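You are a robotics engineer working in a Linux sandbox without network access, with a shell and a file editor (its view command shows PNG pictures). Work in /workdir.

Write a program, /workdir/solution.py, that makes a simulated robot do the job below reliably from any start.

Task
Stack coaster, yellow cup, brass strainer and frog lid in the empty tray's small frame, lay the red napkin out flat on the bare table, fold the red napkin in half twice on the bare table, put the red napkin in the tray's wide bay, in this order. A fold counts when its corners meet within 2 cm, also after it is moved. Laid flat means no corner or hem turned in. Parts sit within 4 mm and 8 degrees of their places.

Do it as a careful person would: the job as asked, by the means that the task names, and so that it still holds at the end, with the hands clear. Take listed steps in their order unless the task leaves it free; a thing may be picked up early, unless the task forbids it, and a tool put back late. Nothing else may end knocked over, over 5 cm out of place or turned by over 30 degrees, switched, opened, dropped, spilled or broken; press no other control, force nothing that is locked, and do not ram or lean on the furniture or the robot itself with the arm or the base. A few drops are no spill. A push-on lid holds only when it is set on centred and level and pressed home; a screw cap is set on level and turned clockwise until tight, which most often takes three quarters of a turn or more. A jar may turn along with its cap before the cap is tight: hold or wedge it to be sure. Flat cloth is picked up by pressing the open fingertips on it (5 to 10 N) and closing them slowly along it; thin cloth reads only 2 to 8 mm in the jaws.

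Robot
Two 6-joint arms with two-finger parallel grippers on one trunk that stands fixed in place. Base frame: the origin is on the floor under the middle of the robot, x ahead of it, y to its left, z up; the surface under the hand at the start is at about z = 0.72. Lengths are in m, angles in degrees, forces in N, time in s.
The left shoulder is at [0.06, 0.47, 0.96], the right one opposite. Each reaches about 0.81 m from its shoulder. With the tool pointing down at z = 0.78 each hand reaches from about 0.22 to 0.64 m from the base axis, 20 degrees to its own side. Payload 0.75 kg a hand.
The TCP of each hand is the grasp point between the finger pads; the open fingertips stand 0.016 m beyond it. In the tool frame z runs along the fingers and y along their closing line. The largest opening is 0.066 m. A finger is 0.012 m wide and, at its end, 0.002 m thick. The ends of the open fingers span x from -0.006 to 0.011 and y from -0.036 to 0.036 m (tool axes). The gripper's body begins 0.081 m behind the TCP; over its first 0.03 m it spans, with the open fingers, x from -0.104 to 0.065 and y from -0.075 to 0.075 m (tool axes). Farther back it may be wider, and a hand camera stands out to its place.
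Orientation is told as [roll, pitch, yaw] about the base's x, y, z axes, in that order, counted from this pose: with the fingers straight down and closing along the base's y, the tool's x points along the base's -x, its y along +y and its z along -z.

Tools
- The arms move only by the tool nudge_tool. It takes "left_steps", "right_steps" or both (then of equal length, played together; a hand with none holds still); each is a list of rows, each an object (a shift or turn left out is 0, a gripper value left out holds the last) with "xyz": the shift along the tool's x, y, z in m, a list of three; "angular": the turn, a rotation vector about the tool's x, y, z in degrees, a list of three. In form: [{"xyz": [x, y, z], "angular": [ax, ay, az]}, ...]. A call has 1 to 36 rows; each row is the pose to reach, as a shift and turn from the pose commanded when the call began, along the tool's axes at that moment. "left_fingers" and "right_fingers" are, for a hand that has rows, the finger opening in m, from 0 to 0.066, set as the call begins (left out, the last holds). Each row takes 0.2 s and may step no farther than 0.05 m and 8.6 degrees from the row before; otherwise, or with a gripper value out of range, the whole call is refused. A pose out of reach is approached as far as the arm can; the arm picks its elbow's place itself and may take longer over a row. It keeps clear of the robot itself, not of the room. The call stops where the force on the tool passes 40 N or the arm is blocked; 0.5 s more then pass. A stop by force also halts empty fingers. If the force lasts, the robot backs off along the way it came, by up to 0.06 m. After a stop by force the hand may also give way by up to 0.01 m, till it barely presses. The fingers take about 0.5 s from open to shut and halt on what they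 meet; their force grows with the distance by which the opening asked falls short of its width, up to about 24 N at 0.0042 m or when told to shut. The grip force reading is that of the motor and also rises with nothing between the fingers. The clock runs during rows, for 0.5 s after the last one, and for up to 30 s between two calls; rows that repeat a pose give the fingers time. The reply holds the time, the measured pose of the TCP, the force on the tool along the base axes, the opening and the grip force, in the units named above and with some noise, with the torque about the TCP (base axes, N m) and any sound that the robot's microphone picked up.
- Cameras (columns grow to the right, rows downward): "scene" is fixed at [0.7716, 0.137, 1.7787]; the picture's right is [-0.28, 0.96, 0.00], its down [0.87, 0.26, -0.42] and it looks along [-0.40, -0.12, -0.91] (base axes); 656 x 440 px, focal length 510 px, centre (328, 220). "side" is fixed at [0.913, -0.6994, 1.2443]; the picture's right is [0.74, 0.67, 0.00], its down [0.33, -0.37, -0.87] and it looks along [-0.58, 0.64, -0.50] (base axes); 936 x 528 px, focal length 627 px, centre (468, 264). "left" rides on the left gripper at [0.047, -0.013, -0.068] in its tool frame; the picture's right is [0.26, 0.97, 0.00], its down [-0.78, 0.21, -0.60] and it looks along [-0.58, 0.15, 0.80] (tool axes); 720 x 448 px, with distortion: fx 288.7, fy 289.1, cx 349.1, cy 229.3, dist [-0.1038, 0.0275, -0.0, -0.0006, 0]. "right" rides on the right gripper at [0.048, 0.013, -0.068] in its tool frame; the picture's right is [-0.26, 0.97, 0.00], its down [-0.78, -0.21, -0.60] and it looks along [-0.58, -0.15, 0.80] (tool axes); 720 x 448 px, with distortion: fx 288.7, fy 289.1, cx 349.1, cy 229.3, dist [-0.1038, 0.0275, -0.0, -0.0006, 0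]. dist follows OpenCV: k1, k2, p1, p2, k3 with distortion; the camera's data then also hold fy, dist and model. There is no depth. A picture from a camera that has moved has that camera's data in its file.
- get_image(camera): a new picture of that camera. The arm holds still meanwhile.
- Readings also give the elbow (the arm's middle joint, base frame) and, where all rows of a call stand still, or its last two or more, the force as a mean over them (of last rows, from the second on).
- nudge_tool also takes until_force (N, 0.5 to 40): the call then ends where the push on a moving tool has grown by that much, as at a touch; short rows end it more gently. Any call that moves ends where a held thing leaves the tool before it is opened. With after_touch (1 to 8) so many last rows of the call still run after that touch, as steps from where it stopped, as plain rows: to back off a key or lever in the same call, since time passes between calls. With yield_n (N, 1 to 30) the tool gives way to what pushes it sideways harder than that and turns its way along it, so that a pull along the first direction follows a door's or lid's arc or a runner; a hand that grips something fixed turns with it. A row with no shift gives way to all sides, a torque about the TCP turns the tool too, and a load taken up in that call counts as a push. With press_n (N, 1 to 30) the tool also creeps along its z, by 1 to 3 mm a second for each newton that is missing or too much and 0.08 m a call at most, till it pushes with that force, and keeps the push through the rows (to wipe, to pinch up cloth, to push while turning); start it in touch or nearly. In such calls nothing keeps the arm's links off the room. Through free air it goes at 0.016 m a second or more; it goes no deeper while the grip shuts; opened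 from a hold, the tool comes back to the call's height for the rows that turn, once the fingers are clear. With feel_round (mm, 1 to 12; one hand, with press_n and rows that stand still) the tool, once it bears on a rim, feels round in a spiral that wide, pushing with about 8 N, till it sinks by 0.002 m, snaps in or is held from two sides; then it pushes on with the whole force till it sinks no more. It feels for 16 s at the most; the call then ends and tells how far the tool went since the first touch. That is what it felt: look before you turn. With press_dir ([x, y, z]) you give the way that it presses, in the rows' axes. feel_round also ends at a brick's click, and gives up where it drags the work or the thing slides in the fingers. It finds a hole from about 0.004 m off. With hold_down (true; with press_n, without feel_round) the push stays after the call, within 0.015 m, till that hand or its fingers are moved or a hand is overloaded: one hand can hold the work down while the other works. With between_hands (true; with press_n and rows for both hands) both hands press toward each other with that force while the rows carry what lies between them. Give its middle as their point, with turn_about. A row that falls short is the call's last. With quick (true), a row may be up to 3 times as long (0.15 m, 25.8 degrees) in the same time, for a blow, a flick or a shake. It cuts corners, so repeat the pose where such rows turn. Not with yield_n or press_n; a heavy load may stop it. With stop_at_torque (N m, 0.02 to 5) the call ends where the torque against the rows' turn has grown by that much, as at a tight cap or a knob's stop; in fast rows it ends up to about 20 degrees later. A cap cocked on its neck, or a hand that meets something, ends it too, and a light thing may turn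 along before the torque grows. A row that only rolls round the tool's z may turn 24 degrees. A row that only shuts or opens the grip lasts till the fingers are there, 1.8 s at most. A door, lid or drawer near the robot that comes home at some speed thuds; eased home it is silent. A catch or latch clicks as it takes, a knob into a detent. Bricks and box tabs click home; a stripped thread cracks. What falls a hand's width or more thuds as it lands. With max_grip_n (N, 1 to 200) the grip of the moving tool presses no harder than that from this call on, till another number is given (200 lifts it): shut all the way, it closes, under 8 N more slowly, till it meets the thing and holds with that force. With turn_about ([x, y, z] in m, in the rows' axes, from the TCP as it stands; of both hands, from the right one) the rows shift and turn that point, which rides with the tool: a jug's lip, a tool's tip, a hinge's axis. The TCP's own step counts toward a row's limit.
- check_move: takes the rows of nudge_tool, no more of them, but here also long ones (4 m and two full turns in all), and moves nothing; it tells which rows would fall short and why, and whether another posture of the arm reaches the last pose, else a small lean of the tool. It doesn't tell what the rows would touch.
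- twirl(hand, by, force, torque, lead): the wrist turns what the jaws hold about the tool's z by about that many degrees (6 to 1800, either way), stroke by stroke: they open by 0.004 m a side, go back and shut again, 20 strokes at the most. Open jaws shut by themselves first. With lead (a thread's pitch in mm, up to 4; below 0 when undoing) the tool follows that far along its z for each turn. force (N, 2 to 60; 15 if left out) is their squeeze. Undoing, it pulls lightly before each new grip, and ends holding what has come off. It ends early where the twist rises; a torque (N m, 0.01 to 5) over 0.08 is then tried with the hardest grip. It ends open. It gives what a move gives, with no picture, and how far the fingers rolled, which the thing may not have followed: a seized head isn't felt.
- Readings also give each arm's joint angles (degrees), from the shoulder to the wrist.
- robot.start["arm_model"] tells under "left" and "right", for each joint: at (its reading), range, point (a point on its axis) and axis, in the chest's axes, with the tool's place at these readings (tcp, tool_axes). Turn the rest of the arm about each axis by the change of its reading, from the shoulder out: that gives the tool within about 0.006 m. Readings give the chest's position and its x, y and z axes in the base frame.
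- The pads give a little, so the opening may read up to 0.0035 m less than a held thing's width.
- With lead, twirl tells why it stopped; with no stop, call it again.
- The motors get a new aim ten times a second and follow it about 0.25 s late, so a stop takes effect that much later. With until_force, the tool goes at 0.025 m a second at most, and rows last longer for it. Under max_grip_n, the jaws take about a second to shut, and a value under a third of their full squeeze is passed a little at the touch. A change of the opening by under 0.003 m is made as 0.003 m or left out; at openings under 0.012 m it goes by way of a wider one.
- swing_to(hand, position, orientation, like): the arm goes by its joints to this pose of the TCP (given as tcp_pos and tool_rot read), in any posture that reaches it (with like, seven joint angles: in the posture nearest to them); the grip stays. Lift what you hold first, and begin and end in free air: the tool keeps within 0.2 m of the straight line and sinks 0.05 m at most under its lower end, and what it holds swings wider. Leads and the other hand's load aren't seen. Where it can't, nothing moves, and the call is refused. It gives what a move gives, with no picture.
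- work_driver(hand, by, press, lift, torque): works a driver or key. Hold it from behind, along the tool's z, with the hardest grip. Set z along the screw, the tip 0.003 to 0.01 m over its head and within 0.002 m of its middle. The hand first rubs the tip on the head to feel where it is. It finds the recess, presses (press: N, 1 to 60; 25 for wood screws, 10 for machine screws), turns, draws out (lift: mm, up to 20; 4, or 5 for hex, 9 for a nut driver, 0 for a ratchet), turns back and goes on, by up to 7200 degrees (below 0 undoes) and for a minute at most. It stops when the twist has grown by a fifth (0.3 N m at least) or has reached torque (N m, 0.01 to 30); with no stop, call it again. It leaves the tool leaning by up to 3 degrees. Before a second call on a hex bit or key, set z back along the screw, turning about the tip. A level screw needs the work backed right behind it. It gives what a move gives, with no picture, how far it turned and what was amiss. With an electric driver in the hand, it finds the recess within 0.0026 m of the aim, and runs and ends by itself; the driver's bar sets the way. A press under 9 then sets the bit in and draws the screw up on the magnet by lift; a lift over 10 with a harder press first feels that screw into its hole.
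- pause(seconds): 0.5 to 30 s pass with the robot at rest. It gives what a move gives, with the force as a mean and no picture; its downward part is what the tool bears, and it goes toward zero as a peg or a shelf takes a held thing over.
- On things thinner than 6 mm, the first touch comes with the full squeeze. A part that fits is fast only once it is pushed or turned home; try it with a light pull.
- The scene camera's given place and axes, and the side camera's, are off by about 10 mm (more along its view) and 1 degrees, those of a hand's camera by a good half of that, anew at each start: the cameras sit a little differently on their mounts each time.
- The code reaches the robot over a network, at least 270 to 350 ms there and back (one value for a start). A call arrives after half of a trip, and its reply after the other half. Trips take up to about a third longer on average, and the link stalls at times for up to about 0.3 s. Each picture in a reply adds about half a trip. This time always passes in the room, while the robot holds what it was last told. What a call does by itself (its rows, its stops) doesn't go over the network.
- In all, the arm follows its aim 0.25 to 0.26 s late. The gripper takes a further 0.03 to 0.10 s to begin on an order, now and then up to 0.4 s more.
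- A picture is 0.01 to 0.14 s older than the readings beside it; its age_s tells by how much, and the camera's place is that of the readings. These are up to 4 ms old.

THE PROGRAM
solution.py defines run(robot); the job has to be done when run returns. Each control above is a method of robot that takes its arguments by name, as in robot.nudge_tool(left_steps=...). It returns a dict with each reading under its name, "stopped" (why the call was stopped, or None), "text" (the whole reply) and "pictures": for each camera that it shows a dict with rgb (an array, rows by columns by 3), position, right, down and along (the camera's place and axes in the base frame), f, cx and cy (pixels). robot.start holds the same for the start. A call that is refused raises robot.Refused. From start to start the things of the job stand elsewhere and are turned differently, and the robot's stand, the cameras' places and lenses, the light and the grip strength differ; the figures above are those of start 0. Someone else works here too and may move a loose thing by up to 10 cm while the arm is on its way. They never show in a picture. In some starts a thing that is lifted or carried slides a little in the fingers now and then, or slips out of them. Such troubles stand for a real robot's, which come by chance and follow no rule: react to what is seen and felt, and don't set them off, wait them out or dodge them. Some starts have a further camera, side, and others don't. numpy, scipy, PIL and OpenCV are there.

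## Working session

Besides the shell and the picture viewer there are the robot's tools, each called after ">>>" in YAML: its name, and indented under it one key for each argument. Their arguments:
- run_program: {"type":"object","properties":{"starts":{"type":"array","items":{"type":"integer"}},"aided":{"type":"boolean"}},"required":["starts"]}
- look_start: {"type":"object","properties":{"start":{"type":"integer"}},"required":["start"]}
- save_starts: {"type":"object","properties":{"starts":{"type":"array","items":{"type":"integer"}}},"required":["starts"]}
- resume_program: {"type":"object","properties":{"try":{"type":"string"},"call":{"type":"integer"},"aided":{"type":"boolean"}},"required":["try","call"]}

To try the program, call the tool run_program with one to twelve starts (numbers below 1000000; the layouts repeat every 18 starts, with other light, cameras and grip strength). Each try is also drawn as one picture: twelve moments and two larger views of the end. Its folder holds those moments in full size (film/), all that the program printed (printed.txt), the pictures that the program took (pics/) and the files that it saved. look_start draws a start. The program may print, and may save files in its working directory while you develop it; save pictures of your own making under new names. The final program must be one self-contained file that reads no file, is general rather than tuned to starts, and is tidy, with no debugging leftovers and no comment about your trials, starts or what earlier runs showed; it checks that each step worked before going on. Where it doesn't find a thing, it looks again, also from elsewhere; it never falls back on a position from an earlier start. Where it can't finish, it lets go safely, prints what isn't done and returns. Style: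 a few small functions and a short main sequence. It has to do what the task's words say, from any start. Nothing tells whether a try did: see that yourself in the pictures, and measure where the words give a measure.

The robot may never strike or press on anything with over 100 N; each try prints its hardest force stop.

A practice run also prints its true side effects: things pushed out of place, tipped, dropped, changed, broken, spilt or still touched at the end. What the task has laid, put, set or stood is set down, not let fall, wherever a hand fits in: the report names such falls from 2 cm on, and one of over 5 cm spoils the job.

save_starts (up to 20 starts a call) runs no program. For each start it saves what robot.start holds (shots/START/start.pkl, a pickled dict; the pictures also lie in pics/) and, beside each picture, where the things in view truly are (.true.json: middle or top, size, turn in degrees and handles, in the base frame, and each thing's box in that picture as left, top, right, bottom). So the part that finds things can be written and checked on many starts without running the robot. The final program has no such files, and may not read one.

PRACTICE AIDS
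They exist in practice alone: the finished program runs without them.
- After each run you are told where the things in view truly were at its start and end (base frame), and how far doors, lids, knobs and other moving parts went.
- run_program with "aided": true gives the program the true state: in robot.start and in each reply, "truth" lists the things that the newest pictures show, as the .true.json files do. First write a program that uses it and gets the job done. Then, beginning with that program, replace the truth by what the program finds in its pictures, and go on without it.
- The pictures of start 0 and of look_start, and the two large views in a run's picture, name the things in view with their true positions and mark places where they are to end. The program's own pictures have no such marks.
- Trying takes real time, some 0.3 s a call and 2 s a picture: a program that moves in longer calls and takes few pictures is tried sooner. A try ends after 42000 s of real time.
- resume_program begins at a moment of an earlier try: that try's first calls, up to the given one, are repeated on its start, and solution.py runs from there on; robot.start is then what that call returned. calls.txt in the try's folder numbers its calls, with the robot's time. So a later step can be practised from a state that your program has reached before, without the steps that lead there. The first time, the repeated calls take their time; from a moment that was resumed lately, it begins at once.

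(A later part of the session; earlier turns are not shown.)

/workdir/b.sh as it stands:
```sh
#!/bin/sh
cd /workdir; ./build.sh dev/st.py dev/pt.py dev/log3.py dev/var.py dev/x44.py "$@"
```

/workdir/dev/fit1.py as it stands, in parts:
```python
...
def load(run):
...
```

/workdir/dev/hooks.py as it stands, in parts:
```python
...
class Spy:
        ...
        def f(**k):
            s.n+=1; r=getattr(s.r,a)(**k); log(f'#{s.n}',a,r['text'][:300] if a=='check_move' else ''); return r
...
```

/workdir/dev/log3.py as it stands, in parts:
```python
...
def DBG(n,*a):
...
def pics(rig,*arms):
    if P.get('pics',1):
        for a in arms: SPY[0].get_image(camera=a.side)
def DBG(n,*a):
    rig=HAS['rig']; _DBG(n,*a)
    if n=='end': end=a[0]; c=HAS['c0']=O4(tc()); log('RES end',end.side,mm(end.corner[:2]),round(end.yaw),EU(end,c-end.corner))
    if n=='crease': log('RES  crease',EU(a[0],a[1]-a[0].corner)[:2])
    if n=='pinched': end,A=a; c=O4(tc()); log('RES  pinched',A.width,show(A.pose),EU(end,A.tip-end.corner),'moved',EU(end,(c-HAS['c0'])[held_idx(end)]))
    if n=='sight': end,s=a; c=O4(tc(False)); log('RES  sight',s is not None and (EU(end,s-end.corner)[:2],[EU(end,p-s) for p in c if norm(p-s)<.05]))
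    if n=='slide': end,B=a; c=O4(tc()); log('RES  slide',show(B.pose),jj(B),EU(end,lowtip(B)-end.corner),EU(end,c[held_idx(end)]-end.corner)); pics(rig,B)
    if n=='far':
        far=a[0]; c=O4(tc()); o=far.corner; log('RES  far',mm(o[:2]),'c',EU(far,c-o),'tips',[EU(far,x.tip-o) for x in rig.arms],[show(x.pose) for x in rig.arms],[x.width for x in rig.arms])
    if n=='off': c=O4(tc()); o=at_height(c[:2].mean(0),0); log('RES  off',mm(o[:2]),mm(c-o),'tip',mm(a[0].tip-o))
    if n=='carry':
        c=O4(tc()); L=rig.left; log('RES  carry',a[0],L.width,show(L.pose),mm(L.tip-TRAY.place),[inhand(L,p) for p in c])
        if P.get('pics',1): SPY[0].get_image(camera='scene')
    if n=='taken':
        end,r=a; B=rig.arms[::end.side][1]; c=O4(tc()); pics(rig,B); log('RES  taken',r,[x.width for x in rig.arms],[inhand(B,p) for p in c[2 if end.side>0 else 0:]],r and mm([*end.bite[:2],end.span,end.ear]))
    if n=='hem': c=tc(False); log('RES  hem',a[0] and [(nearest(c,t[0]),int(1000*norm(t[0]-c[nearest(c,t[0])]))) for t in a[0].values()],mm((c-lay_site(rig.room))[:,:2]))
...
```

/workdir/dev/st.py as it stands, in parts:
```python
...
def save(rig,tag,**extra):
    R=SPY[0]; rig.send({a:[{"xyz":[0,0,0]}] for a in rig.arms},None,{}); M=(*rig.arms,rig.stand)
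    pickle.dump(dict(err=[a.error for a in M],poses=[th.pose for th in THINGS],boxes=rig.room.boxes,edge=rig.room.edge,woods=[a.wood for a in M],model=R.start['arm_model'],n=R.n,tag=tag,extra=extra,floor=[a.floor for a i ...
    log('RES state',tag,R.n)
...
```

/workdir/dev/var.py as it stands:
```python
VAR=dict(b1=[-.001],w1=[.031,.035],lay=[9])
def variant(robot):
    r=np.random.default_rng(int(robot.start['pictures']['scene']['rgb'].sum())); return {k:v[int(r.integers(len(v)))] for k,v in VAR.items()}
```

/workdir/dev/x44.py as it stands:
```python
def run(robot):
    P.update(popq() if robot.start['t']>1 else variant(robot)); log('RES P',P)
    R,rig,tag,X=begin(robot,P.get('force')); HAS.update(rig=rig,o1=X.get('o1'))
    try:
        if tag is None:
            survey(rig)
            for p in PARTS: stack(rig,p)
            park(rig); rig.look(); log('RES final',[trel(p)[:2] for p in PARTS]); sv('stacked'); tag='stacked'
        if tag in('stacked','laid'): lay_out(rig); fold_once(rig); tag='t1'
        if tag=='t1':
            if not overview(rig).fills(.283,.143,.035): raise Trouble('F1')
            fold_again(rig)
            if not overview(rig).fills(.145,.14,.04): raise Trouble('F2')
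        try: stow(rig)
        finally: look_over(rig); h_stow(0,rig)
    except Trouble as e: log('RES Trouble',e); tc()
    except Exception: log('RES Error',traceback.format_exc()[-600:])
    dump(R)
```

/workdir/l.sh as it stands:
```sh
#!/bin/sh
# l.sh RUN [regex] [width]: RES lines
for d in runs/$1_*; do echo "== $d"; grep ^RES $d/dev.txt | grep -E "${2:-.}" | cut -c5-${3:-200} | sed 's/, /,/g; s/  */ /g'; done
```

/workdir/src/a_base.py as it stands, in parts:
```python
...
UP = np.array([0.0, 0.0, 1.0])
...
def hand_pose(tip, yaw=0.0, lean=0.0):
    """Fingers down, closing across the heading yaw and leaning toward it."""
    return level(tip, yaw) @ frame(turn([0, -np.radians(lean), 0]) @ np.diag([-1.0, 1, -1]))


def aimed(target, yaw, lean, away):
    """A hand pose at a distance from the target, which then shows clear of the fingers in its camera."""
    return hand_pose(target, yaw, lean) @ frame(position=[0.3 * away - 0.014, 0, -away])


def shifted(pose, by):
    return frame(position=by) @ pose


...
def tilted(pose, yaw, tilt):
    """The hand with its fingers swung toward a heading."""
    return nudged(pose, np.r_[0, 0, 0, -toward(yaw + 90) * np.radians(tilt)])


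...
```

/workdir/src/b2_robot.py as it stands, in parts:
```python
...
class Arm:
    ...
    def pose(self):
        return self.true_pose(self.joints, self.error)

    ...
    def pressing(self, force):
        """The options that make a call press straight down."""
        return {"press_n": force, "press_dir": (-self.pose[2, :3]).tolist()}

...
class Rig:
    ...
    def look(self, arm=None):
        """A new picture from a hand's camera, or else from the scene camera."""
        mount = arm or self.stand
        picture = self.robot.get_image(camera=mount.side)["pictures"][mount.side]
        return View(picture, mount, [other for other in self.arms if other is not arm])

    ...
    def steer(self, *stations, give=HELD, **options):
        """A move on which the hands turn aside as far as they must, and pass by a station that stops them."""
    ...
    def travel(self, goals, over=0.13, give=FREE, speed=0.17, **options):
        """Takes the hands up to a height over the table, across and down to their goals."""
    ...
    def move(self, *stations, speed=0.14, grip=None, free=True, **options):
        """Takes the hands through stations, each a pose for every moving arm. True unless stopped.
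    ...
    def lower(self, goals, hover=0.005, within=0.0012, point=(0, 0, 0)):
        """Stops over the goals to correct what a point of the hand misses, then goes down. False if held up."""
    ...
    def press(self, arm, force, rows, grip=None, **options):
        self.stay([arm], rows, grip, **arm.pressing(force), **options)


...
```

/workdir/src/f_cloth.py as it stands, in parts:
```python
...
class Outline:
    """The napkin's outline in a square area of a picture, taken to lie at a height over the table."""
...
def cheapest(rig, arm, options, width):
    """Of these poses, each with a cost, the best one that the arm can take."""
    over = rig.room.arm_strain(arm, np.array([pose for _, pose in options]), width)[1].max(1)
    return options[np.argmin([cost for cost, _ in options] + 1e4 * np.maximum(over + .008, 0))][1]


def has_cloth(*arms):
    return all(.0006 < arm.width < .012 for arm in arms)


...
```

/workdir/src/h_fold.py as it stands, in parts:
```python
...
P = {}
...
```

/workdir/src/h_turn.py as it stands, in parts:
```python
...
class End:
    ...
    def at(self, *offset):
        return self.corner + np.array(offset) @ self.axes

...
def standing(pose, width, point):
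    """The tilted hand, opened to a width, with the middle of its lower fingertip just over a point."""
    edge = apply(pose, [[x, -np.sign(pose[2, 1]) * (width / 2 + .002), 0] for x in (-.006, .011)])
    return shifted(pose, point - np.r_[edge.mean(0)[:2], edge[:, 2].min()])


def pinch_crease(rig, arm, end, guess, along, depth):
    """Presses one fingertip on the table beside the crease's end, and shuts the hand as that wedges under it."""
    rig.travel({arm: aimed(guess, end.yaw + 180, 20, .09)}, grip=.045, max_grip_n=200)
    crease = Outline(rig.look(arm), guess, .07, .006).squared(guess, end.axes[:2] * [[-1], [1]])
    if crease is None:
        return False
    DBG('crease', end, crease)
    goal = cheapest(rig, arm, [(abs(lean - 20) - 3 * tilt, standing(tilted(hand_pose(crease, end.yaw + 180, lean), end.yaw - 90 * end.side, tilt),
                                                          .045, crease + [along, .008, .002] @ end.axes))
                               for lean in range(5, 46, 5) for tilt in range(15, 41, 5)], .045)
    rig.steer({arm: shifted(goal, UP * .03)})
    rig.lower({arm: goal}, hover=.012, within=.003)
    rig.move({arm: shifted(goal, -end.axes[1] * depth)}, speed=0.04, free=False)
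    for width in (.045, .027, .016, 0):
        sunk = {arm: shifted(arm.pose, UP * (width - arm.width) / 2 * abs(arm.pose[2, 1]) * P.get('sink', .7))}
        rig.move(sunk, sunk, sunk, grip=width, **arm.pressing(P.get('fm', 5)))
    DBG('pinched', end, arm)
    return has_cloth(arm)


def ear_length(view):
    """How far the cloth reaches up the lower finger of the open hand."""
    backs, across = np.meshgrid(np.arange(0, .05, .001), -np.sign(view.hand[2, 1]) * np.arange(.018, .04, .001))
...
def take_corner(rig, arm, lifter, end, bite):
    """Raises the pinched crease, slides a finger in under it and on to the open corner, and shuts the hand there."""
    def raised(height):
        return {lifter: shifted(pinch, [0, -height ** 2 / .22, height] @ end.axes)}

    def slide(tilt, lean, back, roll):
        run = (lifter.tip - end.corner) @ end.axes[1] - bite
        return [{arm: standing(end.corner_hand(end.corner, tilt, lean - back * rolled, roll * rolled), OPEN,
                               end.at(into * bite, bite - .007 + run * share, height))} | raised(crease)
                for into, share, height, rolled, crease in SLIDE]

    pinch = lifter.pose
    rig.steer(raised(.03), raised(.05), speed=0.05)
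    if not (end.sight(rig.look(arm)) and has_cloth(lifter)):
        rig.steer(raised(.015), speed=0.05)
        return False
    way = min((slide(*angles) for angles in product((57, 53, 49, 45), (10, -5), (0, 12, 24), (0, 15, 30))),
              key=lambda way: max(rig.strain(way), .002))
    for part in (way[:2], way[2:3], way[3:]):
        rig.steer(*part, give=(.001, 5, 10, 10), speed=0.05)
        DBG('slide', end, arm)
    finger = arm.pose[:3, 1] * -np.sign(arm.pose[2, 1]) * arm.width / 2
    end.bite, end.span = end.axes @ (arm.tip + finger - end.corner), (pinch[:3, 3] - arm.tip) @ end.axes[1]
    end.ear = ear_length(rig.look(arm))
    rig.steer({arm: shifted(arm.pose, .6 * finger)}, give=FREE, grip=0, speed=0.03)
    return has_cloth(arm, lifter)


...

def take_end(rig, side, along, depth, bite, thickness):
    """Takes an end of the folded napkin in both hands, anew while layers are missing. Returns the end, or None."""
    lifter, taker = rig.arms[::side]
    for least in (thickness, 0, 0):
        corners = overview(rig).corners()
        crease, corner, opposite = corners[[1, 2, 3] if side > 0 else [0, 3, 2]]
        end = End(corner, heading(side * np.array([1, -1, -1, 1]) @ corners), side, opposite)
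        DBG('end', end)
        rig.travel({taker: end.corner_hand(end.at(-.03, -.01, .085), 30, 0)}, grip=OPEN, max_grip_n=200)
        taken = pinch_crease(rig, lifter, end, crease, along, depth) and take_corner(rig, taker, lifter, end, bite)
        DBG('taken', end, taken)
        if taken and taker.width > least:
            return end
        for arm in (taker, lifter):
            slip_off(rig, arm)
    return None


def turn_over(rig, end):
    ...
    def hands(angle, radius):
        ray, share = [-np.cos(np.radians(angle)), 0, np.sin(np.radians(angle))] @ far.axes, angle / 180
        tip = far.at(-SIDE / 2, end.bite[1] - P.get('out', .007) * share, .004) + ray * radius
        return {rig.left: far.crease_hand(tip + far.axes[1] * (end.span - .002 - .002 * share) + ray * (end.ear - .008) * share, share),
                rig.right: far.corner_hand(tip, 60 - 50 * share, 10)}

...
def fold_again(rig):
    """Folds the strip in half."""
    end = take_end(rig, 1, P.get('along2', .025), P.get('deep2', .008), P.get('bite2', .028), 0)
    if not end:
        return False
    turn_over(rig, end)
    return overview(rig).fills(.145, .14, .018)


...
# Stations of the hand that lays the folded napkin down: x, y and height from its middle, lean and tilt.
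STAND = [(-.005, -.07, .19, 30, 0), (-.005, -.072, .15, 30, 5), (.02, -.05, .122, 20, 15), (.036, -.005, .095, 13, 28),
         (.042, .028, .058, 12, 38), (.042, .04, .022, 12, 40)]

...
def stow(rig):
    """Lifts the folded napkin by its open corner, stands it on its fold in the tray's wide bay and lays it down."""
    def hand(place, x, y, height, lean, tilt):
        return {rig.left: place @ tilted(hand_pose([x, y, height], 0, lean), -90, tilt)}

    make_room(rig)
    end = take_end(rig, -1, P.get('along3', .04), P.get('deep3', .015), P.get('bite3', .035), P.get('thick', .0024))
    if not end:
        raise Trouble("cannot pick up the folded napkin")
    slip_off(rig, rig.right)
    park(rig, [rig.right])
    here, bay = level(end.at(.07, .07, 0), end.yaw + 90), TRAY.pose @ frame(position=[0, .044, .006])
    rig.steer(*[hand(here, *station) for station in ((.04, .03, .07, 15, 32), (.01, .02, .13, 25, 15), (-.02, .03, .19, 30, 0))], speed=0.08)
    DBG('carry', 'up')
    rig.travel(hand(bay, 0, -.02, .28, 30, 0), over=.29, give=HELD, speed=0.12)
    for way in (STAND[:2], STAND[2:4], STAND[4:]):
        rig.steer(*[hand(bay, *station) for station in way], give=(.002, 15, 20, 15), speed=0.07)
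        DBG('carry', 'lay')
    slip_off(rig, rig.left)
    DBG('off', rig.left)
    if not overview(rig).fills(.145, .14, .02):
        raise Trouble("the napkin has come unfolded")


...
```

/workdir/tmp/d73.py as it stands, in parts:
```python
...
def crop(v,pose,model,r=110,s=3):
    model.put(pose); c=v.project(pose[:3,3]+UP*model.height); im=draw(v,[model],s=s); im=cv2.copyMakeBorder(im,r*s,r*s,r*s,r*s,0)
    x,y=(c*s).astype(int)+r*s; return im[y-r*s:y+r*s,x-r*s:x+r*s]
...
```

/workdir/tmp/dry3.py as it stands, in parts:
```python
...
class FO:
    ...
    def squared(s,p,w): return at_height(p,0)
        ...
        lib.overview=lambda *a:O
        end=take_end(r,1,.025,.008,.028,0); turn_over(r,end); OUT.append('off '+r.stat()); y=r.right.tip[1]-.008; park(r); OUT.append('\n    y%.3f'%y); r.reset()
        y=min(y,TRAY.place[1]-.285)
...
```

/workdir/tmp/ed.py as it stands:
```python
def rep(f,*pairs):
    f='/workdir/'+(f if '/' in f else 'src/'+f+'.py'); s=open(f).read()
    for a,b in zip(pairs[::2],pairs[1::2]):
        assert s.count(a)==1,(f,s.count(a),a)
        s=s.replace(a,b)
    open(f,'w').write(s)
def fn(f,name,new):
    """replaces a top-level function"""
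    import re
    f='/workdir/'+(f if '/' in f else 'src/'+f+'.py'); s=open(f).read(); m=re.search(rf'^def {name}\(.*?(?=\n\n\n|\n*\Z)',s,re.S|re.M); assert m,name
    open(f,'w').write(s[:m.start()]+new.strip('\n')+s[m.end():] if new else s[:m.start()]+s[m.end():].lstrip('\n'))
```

View /workdir/tmp/v.png

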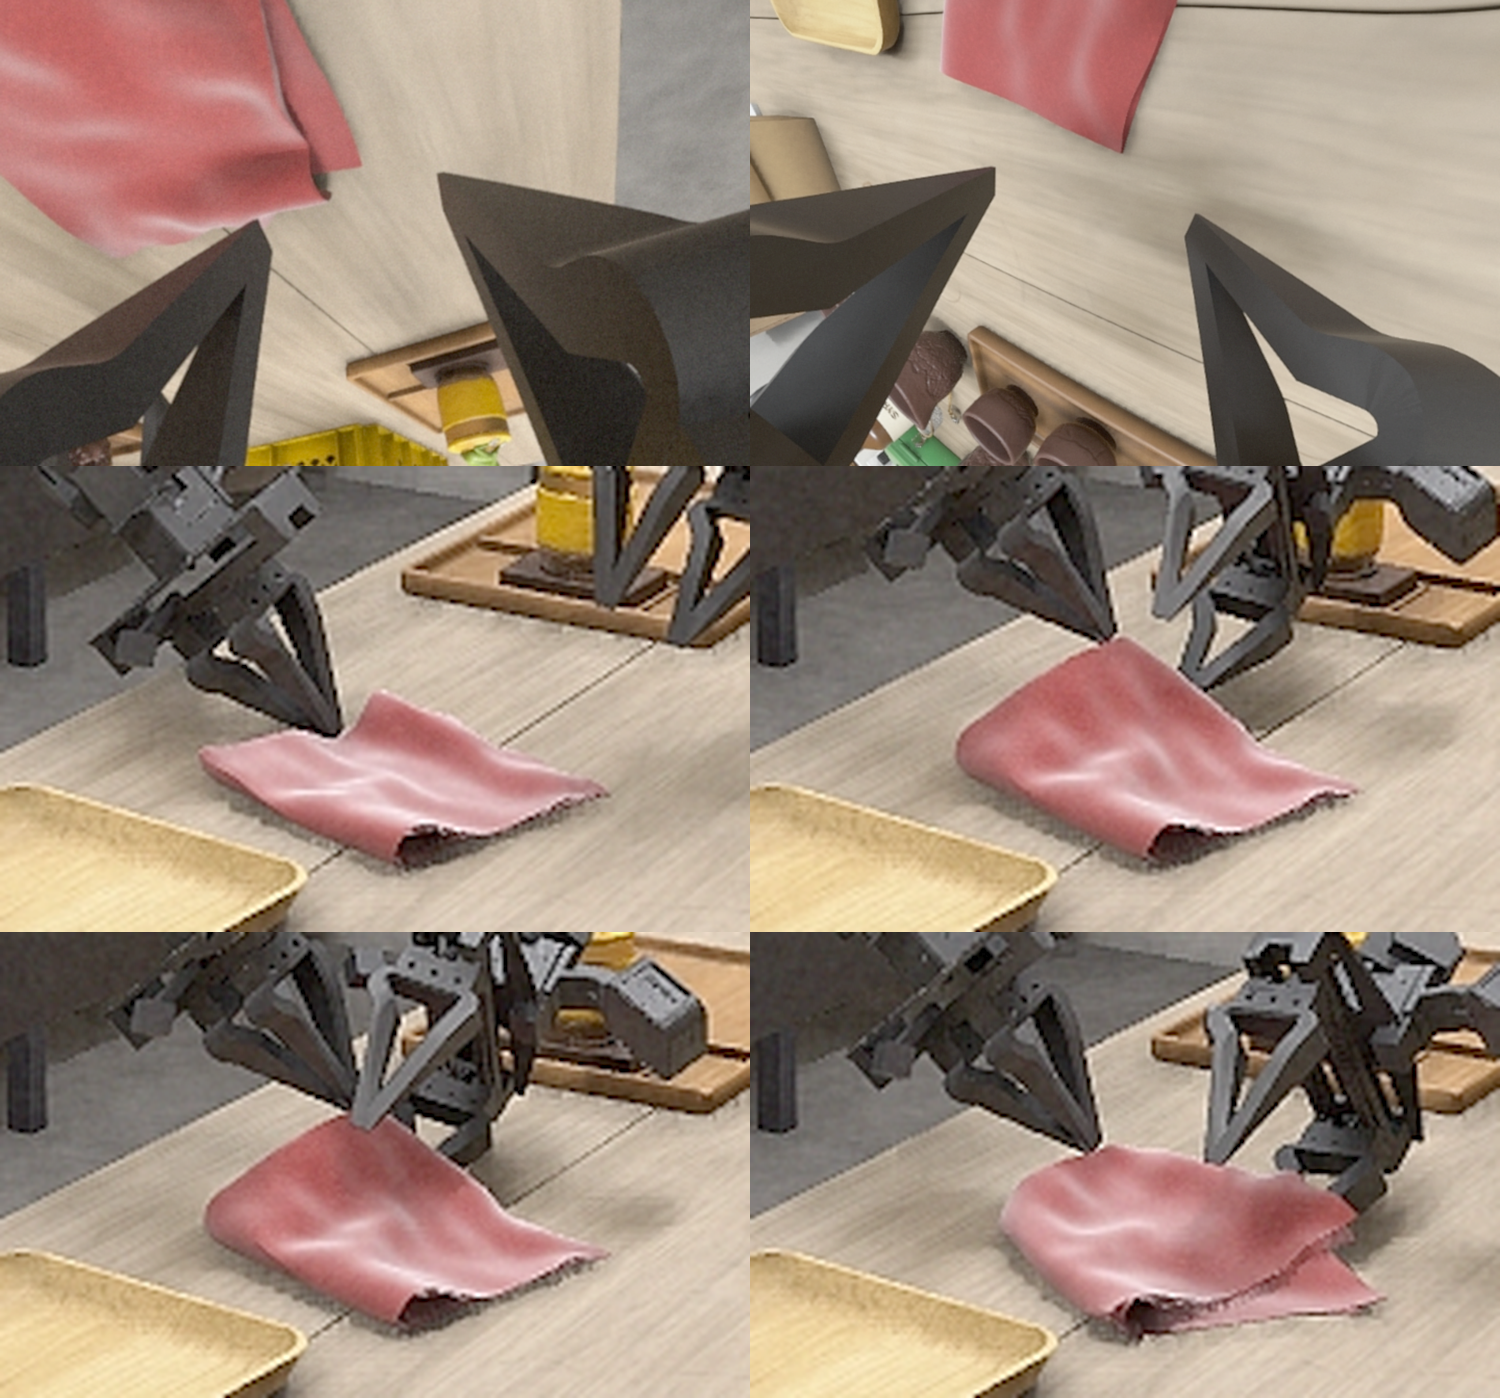

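```bash
cd /workdir; cp -r src bak/src_210
cd tmp; python3 - <<'E'
from ed import *
fn('h_turn','pinch_crease','''def pinch_crease(rig, arm, end, guess, along, depth):
    """Presses one fingertip on the table beside the crease's end, and shuts the hand as that wedges under it."""
    width, steepest = (.045, 40) if end.side > 0 else (P.get('w3', .038), P.get('tilt3', 10))
    rig.travel({arm: aimed(guess, end.yaw + 180, 20, .09)}, grip=width, max_grip_n=200)
    crease = Outline(rig.look(arm), guess, .07, .006).squared(guess, end.axes[:2] * [[-1], [1]])
    if crease is None:
        return False
    DBG('crease', end, crease)
    goal = cheapest(rig, arm, [(abs(lean - 20) - 3 * tilt, standing(tilted(hand_pose(crease, end.yaw + 180, lean), end.yaw - 90 * end.side, tilt),
                                                          width, crease + [along, .008, .002] @ end.axes))
                               for lean in range(5, 46, 5) for tilt in range(steepest, 5, -5)], width)
    rig.steer({arm: shifted(goal, UP * .03)})
    rig.lower({arm: goal}, hover=.012, within=.003)
    if depth:
        rig.move({arm: shifted(goal, -end.axes[1] * depth)}, speed=0.04, free=False)
    for grip in (width, .027, .016, 0):
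        sunk = {arm: shifted(arm.pose, UP * (grip - arm.width) / 2 * abs(arm.pose[2, 1]) * P.get('sink', .7))}
        rig.move(sunk, sunk, sunk, grip=grip, **arm.pressing(P.get('fm', 5)))
        DBG('closing', arm)
    DBG('pinched', end, arm)
    return has_cloth(arm)
''')
rep('h_turn',"    pinch = lifter.pose\n","    pinch = tilted(lifter.pose, end.yaw - 90 * end.side, max(30 - np.degrees(abs(lifter.pose[2, 1])), 0))\n",
"P.get('deep3', .015)","P.get('deep3', 0)")
E
cd ..; python3 - <<'E'
s=open('dev/log3.py').read()
s=s.replace("    if n=='crease':","    if n=='closing': pics(rig,a[0])\n    if n=='crease':")
open('dev/log3.py','w').write(s)
E
sed -i '1s/.*/VAR=dict(lay=[9],pics=[0])/' dev/var.py; ./b.sh; echo "dict(pics=1)" > dev/q.txt; python3 tmp/dry3.py 0 14 2>&1 | cut -c1-600
```

```text
2178 solution.py
0 [0.33  0.027] | pin hd-90 t40>-32 | sli hd-26 t58>96 | sli | sli | far | far | far | far | off | 
    y0.019 | pin hd-270 t18>57 | sli hd24 t54>-96 | sli | sli | up | lay | lay | lay | off
14 [0.33  0.114] | pin hd-90 t38>-25 | sli hd-24 t54>96 | sli | sli | far | far | far | far | off | 
    y0.027 | pin hd90 t22>64 | sli hd26 t58>-96 | sli | sli | up | lay | lay | lay | off
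```

>>> resume_program:
  try: "runs/210_start86"
  call: 276
  aided: true

```text
start 86: the program ran to its end; ended at 633 s after 57 calls; force stops 0; side effects: none; picture: runs/211_start86/film.png
truly, at the start (base frame, m): wooden coaster middle [0.545, 0.385, 0.728], turned -138.0 degrees; yellow guest cup middle [0.568, 0.152, 0.745], turned 175.0 degrees; brass strainer middle [0.452, 0.167, 0.736], turned -127.0 degrees; frog lid middle [0.362, 0.115, 0.737], turned -78.0 degrees; red napkin middle [0.384, -0.202, 0.738], its own corners [[0.315, -0.122, 0.749], [0.299, -0.259, 0.748], [0.456, -0.283, 0.725], [0.464, -0.133, 0.73]], 31% lying open; bare table top [0.493, 0.14, 0.72], turned -90.0 degrees; tray's wide bay top [0.385, 0.464, 0.726], turned -90.0 degrees; bamboo dish middle [0.387, -0.203, 0.731], turned -94.0 degrees; guest tray middle [0.385, 0.42, 0.728], turned -90.0 degrees; spare wooden slat middle [0.692, 0.485, 0.886], turned -90.0 degrees
truly, at the end (base frame, m): wooden coaster middle [0.385, 0.323, 0.734], turned -90.0 degrees; yellow guest cup middle [0.385, 0.322, 0.765], turned -133.0 degrees; brass strainer middle [0.385, 0.322, 0.784], turned -115.0 degrees; frog lid middle [0.385, 0.322, 0.811], turned -47.0 degrees; red napkin middle [0.39, 0.466, 0.734], its own corners [[0.442, 0.535, 0.727], [0.443, 0.526, 0.727], [0.457, 0.525, 0.728], [0.459, 0.531, 0.727]], 26% lying open; bare table top [0.493, 0.14, 0.72], turned -90.0 degrees; tray's wide bay top [0.385, 0.461, 0.726], turned -90.0 degrees; bamboo dish middle [0.387, -0.203, 0.731], turned -94.0 degrees; guest tray middle [0.385, 0.417, 0.728], turned -90.0 degrees
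truly, parts that move: tea scale tare button slides from 0 (shut) to 2 (open) mm: -0 at the start, -0 to -0 on the way, -0 at the end
```

```bash
cd /workdir; ./l.sh 211 . 260; ls runs/211_start86/pics | grep png | tr '\n' ' '
```

```text
== runs/211_start86
Q dict(pics=1)
P {'pics': 1}
 overview 0.019 [140,149] -9 0.91 [145,111,137,136] (0.27,0.746)
room 3D 17 xy 17 [[-8,-8,1],[-3,1,1],[4,4,1],[5,3,2]] [123,-353,1]
 overview 0.019 [140,149] -9 0.91 [145,111,137,136] (0.27,0.746)
end -1 [512,63] -102 [[10,9,1],[0,6,1],[-5,0,1],[-4,-1,2]]
 crease [-1,146]
 pinched 0.0035 hd77 t24>52 [29,129,7] moved [[0,0,0],[0,0,0],[0,0,0],[-3,3,1]]
 sight ([-11,2],[[18,11,1],[8,9,1],[3,2,1],[2,2,3]])
 slide hd35 t53>-91 [86,44,-18] [-9,109,17] [[17,11,0],[7,8,1],[2,1,1],[1,1,1]]
 slide hd34 t53>-91 [89,41,-16] [31,108,4] [[16,13,0],[6,10,1],[2,3,1],[1,4,1]]
 slide hd-12 t57>-90 [84,45,-38] [34,25,4] [[24,5,10],[15,2,14],[11,-6,14],[12,-6,18]]
 taken True [0.0027,0.002] [[-19,5,-11],[-23,3,-20],[-33,5,-20],[-32,0,-20]] [35,25,103,32]
 carry up 0.0027 hd-12 t30>-12 [29,-361,186] [[-21,2,-13],[-25,1,-23],[-35,2,-25],[-33,-1,-20]]
 carry lay 0.0027 hd0 t30>-7 [-5,-27,159] [[-19,2,-13],[-22,1,-23],[-33,2,-24],[-31,-1,-20]]
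 carry lay 0.0027 hd-0 t31>-64 [36,37,100] [[-18,1,-12],[-21,1,-21],[-32,1,-24],[-30,-2,-19]]
 carry lay 0.0027 hd0 t42>-72 [44,82,28] [[-18,1,-11],[-22,0,-20],[-32,1,-21],[-31,-3,-18]]
 off [444,530] [[1,-5,7],[-1,5,7],[17,1,7],[15,-5,8]] tip [-23,-1,65]
 overview 0.0178 [141,150] -9 0.84 [104,146,135,136] (0.26,0.759)
STOW 3D 18 xy 18 [[-7,-3,7],[-8,6,7],[9,2,7],[7,-4,8]] box [-72,-69] [74,88] (0.26,0.759)
322_scene.png 323_side.png 324_scene.png 325_side.png 328_right.png 333_right.png 335_right.png 337_right.png 339_right.png 340_side.png 343_left.png 345_side.png 346_left.png 348_side.png 349_left.png 351_side.png 352_left.png 353_left.png 355_side.png 356_left.png 362_side.png 363_scene.png 366_side.png 367_scene.png 369_side.png 370_scene.png 372_side.png 373_scene.png 376_side.png 378_scene.png 379_scene.png 380_side.png 
```

```bash
cd /workdir; cat > tmp/m.py <<'E'
import sys,json,glob
from PIL import Image,ImageDraw
import numpy as np
# m.py RUNDIR cols name[@x,y,z[,halfpx]] ... : montage
d=glob.glob('runs/'+sys.argv[1]+'*')[0]+'/'; cols=int(sys.argv[2]); T=sys.argv[3:]; w=1400//cols; h=w*448//720; W=Image.new('RGB',(w*cols,h*((len(T)+cols-1)//cols))); at=None
for i,t in enumerate(T):
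    n,*a=t.split('@'); f=(glob.glob(d+'pics/'+n+'_*.png') or glob.glob(d+n+'.png'))[0]; m=Image.open(f).convert('RGB')
    if a: at=eval(a[0])
    if at and ('side' in f or 'scene' in f):
        c=json.load(open(f[:-4]+'.json')); p=np.array(at[:3])-c['position']; u=c['cx']+c['f']*(p@c['right'])/(p@c['along']); v=c['cy']+c['f']*(p@c['down'])/(p@c['along']); r=(at[3] if len(at)>3 else .17)*c['f']/(p@c['along'])
        m=m.crop((int(u-r),int(v-r*.62),int(u+r),int(v+r*.62)))
    m=Image.fromarray(((np.asarray(m.resize((w,h),Image.LANCZOS))/255.)**.75*255).astype('uint8')); ImageDraw.Draw(m).text((3,3),n,fill=(0,255,0)); W.paste(m,(i%cols*w,i//cols*h))
W.save('tmp/v.png')
E
python3 tmp/m.py 211 4 333 335 337 339 340@.43,.03,.76 346 349 353 362@.43,.03,.83 366@.39,.44,.8 369 372 376 380 378
```

```text
(no output)
```

View /workdir/tmp/v.png

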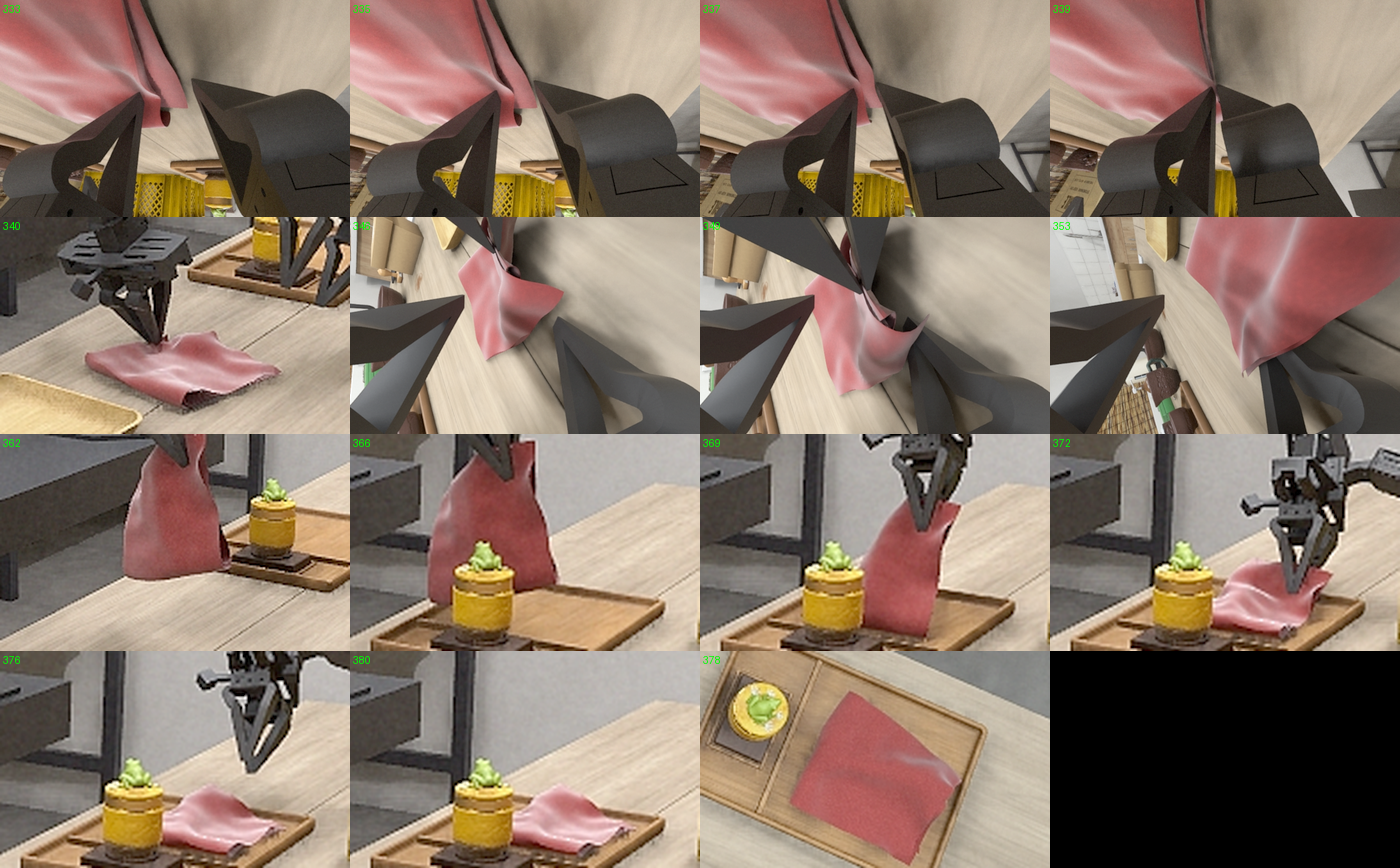

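```bash
cd /workdir
cd tmp; python3 - <<'E'
from ed import *
rep('h_turn',"(.045, 40) if end.side > 0","(P.get('w2', .034), P.get('tilt2', 10)) if end.side > 0","P.get('deep2', .008)","P.get('deep2', 0)","P.get('out', .007)","P.get('out', .003)",
"""STAND = [(-.005, -.07, .19, 30, 0), (-.005, -.072, .15, 30, 5), (.02, -.05, .122, 20, 15), (.036, -.005, .095, 13, 28),
         (.042, .028, .058, 12, 38), (.042, .04, .022, 12, 40)]""",
"""STAND = [(-.005, -.07, .19, 30, 0), (-.005, -.074, .15, 30, 5), (.012, -.055, .122, 20, 15), (.02, -.012, .095, 13, 28),
         (.024, .018, .058, 12, 38), (.032, .028, .03, 12, 40), (.044, .032, .02, 12, 40)]""")
E
cd ..; ./b.sh; echo "dict(pics=0)" > dev/q.txt; python3 tmp/dry3.py 2>&1 | cut -c1-200
```

```text
2178 solution.py
0 [0.33  0.027] | pin hd-90 t22>-64 | sli hd-26 t58>96 | sli | sli | far | far | far | far | off | 
    y0.019 | pin hd-270 t18>57 | sli hd24 t54>-96 | sli | sli | up | lay | lay | lay | off
1 [0.33  0.024] | pin hd-90 t22>-64 | sli hd-22 t50>96 | sli | sli | far | far | far | far | off | 
    y0.019 | pin hd-270 t18>57 | sli hd24 t54>-96 | sli | sli | up | lay | lay | lay | off
2 [0.373 0.042] | pin hd-90 t22>-64 | sli hd-26 t58>92 | sli | sli | far | far | far | far | off | 
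    y0.041 | pin hd90 t22>64 | sli hd26 t58>-92 | sli | sli | up | lay | lay | lay | off
3 [0.335 0.078] | pin hd-90 t22>-64 | sli hd-24 t54>96 | sli | sli | far | far | far | far | off | 
    y0.024 | pin hd90 t22>64 | sli hd26 t58>-96 | sli | sli | up | lay | lay | lay | off
4 [0.33  0.024] | pin hd-90 t22>-64 | sli hd-26 t58>96 | sli | sli | far | far | far | far | off | 
    y0.019 | pin hd-270 t18>57 | sli hd24 t54>-96 | sli | sli | up | lay | lay | lay | off
5 [0.33  0.055] | pin hd-90 t22>-64 | sli hd-24 t54>96 | sli | sli | far | far | far | far | off | 
    y0.019 | pin hd-270 t18>57 | sli hd26 t58>-96 | sli | sli | up | lay | lay | lay | off
6 [0.33  0.024] | pin hd-90 t22>-64 | sli hd-24 t54>96 | sli | sli | far | far | far | far | off | 
    y0.019 | pin hd-270 t18>57 | sli hd26 t58>-96 | sli | sli | up | lay | lay | lay | off
7 [0.33  0.025] | pin hd-90 t22>-64 | sli hd-24 t54>96 | sli | sli | far | far | far | far | off | 
    y0.019 | pin hd-270 t18>57 | sli hd24 t54>-96 | sli | sli | up | lay | lay | lay | off
8 [0.33  0.025] | pin hd-90 t22>-64 | sli hd-26 t58>96 | sli | sli | far | far | far | far | off | 
    y0.019 | pin hd-270 t18>57 | sli hd24 t54>-96 | sli | sli | up | lay | lay | lay | off
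9 [ 0.305 -0.073] | pin hd-90 t41>-78 | sli hd-44 t54>92 | sli | sli | far | far | far | far | off | 
    y0.007 | pin hd-270 t14>45 | sli hd24 t54>-96 | sli | sli | up | lay | lay | lay | off
10 [ 0.305 -0.075] | pin hd-90 t46>-80 | sli hd-44 t54>92 | sli | sli | far | far | far | far | off | 
    y0.007 | pin hd-270 t14>45 | sli hd24 t54>-96 | sli | sli | up | lay | lay | lay | off
11 [0.33 0.12] | pin hd-90 t22>-64 | sli hd-21 t50>108 | sli | sli | far | far | far | far | off | 
    y0.075 | pin hd90 t22>64 | sli hd26 t58>-96 | sli | sli | up | lay | lay | lay | off
12 [0.373 0.12 ] | pin hd-90 t22>-64 | sli hd-47 t58>92 | sli | sli | far | far | far | far | off | 
    y0.060 | pin hd90 t22>64 | sli hd26 t58>-92 | sli | sli | up | lay | lay | lay | off
13 [0.33 0.12] | pin hd-90 t22>-64 | sli hd-22 t55>110 | sli | sli | far | far | far | far | off | 
    y0.041 | pin hd90 t22>64 | sli hd26 t58>-96 | sli | sli | up | lay | lay | lay | off
14 [0.33  0.114] | pin hd-90 t22>-64 | sli hd-24 t54>96 | sli | sli | far | far | far | far | off | 
    y0.027 | pin hd90 t22>64 | sli hd26 t58>-96 | sli | sli | up | lay | lay | lay | off
15 [0.335 0.076] | pin hd-90 t22>-64 | sli hd-24 t54>96 | sli | sli | far | far | far | far | off | 
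    y0.022 | pin hd90 t22>64 | sli hd26 t58>-96 | sli | sli | up | lay | lay | lay | off
16 [ 0.305 -0.026] | pin hd-90 t31>-73 | sli hd-24 t54>96 | sli | sli | far | far | far | far | off | 
    y0.007 | pin hd-270 t14>45 | sli hd24 t54>-96 | sli | sli | up | lay | lay | lay | off
17 [0.33  0.041] | pin hd-90 t22>-64 | sli hd-26 t58>96 | sli | sli | far | far | far | far | off | 
    y0.019 | pin hd-270 t18>57 | sli hd26 t58>-96 | sli | sli | up | lay | lay | lay | off
```

>>> resume_program:
  try: "runs/203_start86"
  call: 228
  aided: true

```text
start 86: the program ran to its end; ended at 625 s after 94 calls; force stops 0; side effects: none; picture: runs/212_start86/film.png
truly, at the start (base frame, m): wooden coaster middle [0.545, 0.385, 0.728], turned -138.0 degrees; yellow guest cup middle [0.568, 0.152, 0.745], turned 175.0 degrees; brass strainer middle [0.452, 0.167, 0.736], turned -127.0 degrees; frog lid middle [0.362, 0.115, 0.737], turned -78.0 degrees; red napkin middle [0.384, -0.202, 0.738], its own corners [[0.315, -0.122, 0.749], [0.299, -0.259, 0.748], [0.456, -0.283, 0.725], [0.464, -0.133, 0.73]], 31% lying open; bare table top [0.493, 0.14, 0.72], turned -90.0 degrees; tray's wide bay top [0.385, 0.464, 0.726], turned -90.0 degrees; bamboo dish middle [0.387, -0.203, 0.731], turned -94.0 degrees; guest tray middle [0.385, 0.42, 0.728], turned -90.0 degrees; spare wooden slat middle [0.692, 0.485, 0.886], turned -90.0 degrees
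truly, at the end (base frame, m): wooden coaster middle [0.385, 0.323, 0.734], turned -90.0 degrees; yellow guest cup middle [0.385, 0.322, 0.765], turned -133.0 degrees; brass strainer middle [0.385, 0.322, 0.784], turned -115.0 degrees; frog lid middle [0.385, 0.322, 0.811], turned -47.0 degrees; red napkin middle [0.382, 0.467, 0.731], its own corners [[0.463, 0.527, 0.732], [0.464, 0.518, 0.727], [0.456, 0.515, 0.731], [0.448, 0.525, 0.729]], 27% lying open; bare table top [0.493, 0.14, 0.72], turned -90.0 degrees; tray's wide bay top [0.385, 0.461, 0.726], turned -90.0 degrees; bamboo dish middle [0.387, -0.203, 0.731], turned -94.0 degrees; guest tray middle [0.385, 0.417, 0.728], turned -90.0 degrees
truly, parts that move: tea scale tare button slides from 0 (shut) to 2 (open) mm: -0 at the start, -0 to -0 on the way, -0 at the end
```

```bash
cd /workdir; ./l.sh 212 . 220
```

```text
== runs/212_start86
Q dict(pics=0)
P {'pics': 0}
 overview 0.0364 [139,287] 0 0.91 [136,273,125,282] (0.51,0.737)
 overview 0.0365 [139,287] 0 0.91 [138,271,125,282] (0.51,0.737)
end 1 [446,-59] 89 [[276,-7,1],[286,-9,7],[7,-5,9],[0,-3,7]]
 crease [-18,128]
 pinched 0.0025 hd-91 t23>-66 [3,122,7] moved [[-4,8,-1],[-4,8,-2]]
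 sight ([-6,1],[[9,1,8],[3,2,5]])
 slide hd-2 t53>128 [62,68,-12] [-5,96,17] [[5,3,7],[-2,3,5]]
 slide hd-1 t52>128 [62,67,-8] [28,98,7] [[3,10,6],[-4,12,4]]
 slide hd-1 t45>98 [67,43,-14] [29,25,-1] [[15,0,28],[11,-2,29]]
 taken True [0.002,0.002] [[-15,4,-28],[-17,0,-33]] [30,25,97,36]
 sight ([-24,-50],[[8,5,1],[1,1,8]])
 far [505,54] c [[-8,5,1],[-1,1,8],[-215,68,98],[-219,67,101]] tips [[-200,168,74],[-197,77,73]] ['hd-36 t35>-37','hd0 t45>75'] [0.002,0.002]
 sight ([-11,3],[[8,4,1],[0,1,8]])
 far [502,65] c [[-8,4,1],[0,1,8],[-114,12,102],[-118,12,107]] tips [[-94,113,91],[-104,21,73]] ['hd6 t32>-35','hd-0 t28>69'] [0.002,0.002]
 sight ([0,-1],[[8,5,1],[0,2,8]])
 far [503,65] c [[-8,5,1],[0,2,8],[-54,14,57],[-58,13,63]] tips [[-29,115,38],[-50,21,26]] ['hd42 t33>-34','hd0 t19>50'] [0.002,0.002]
 far [503,65] c [[-8,5,1],[0,2,9],[-55,18,43],[-58,16,49]] tips [[-21,116,17],[-52,23,12]] ['hd48 t32>-30','hd1 t19>44'] [0.002,0.002]
 off [499,61] [[-1,-4,1],[1,4,9],[-14,-39,46],[-5,-43,49]] tip [-19,-48,12]
 off [500,62] [[-2,-4,1],[2,5,5],[-10,5,3],[4,1,5]] tip [-17,-7,12]
 overview 0.0182 [142,142] -4 0.9 [136,122,136,140] (0.27,0.744)
F2 True 3D 13 xy 13 [[0,-5,1],[3,4,2],[-8,3,2],[4,-2,2]]
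state t2 275
 overview 0.0182 [142,142] -4 0.9 [136,122,136,140] (0.27,0.744)
 overview 0.0182 [142,142] -4 0.9 [136,122,136,140] (0.27,0.744)
room 3D 13 xy 13 [[0,-5,1],[3,4,2],[-8,3,2],[4,-2,2]] [112,-354,2]
 overview 0.0182 [142,142] -4 0.9 [136,122,136,140] (0.27,0.744)
end -1 [499,61] -95 [[4,1,1],[-5,-1,2],[-4,10,2],[0,-3,2]]
 crease [-2,138]
 pinched 0.0088 hd85 t23>60 [36,125,3] moved [[4,0,0],[4,0,1],[0,12,-1],[-1,11,1]]
 sight ([-7,-1],[[12,3,1],[4,0,2],[3,18,2],[8,4,3]])
 slide hd41 t53>-84 [99,38,-23] [-10,105,15] [[11,4,1],[2,2,2],[2,20,2],[8,6,3]]
 slide hd42 t52>-84 [100,34,-18] [31,105,7] [[9,5,1],[1,2,2],[-1,20,2],[6,7,3]]
 slide hd-5 t58>-83 [95,39,-43] [34,25,3] [[14,1,13],[7,-1,20],[6,13,21],[14,3,18]]
 taken True [0.0027,0.0022] [[-26,6,-19],[-28,2,-28],[-16,1,-31],[-28,-1,-20]] [35,25,101,36]
 carry up 0.0027 hd-5 t30>-4 [21,-380,184] [[-28,4,-19],[-30,0,-30],[-17,-1,-32],[-28,-4,-21]]
 carry lay 0.0027 hd0 t30>-8 [-4,-31,157] [[-27,3,-21],[-29,0,-31],[-15,-2,-33],[-26,-5,-22]]
 carry lay 0.0027 hd-0 t31>-64 [20,30,101] [[-26,2,-20],[-28,0,-30],[-14,-3,-31],[-26,-5,-20]]
 carry lay 0.0027 hd0 t42>-72 [45,74,27] [[-27,3,-18],[-29,-2,-28],[-16,-3,-30],[-27,-5,-20]]
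 off [465,522] [[1,-5,7],[-1,5,12],[-16,3,9],[-8,-7,11]] tip [-43,0,63]
 overview 0.0188 [144,146] -10 0.89 [130,131,139,140] (0.27,0.747)
STOW 3D 17 xy 17 [[6,-3,7],[5,6,12],[-10,4,9],[-2,-6,11]] box [-85,-77] [78,84] (0.27,0.747)
```

```bash
cd /workdir
cd tmp; python3 - <<'E'
from ed import *
fn('h_turn','pinch_crease','''def pinch_crease(rig, arm, end, guess, along):
    """Pins the layers near the crease's end with one fingertip, and rolls the crease up against it with the other."""
    width, tilt = P.get('w', .035), P.get('tilt', 7)
    rig.travel({arm: aimed(guess, end.yaw + 180, 20, .09)}, grip=width, max_grip_n=200)
    crease = Outline(rig.look(arm), guess, .07, .006).squared(guess, end.axes[:2] * [[-1], [1]])
    if crease is None:
        return False
    DBG('crease', end, crease)
    goal = cheapest(rig, arm, [(abs(lean - 20), standing(tilted(hand_pose(crease, end.yaw + 180, lean), end.yaw - 90 * end.side, tilt),
                                                         width, crease + [along, .008, .002] @ end.axes))
                               for lean in range(5, 51, 5)], width)
    rig.steer({arm: shifted(goal, UP * .03)})
    rig.lower({arm: goal}, hover=.012, within=.003)
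    for grip in (width, .026, .016, 0):
        rig.press(arm, P.get('fm', 5), 3, grip=grip)
        DBG('closing', arm)
    DBG('pinched', end, arm)
    return has_cloth(arm)
''')
rep('h_turn',"def take_end(rig, side, along, depth, bite","def take_end(rig, side, along, bite","crease, along, depth) and","crease, along) and","P.get('deep2', 0), ","","P.get('deep3', 0), ","")
E
cd ..; sed -i '1s/.*/VAR=dict(lay=[8],pics=[0],tilt=[5,8])/' dev/var.py; ./b.sh; sed -i 's/take_end(r,1,.025,.008,.028,0)/take_end(r,1,.025,.028,0)/' tmp/dry3.py; python3 tmp/dry3.py 0 10 2>&1 | cut -c1-200; cp -r src bak/src_213
```

```text
2175 solution.py
0 [0.33  0.027] | pin hd-90 t21>-71 | sli hd-26 t58>96 | sli | sli | far | far | far | far | off | 
    y0.019 | pin hd90 t21>71 | sli hd24 t54>-96 | sli | sli | up | lay | lay | lay | off
10 [ 0.305 -0.075] | pin hd-90 t45>-83 | sli hd-44 t54>92 | sli | sli | far | far | far | far | off | 
    y0.007 | pin hd90 t12>55 | sli hd24 t54>-96 | sli | sli | up | lay | lay | lay | off
```

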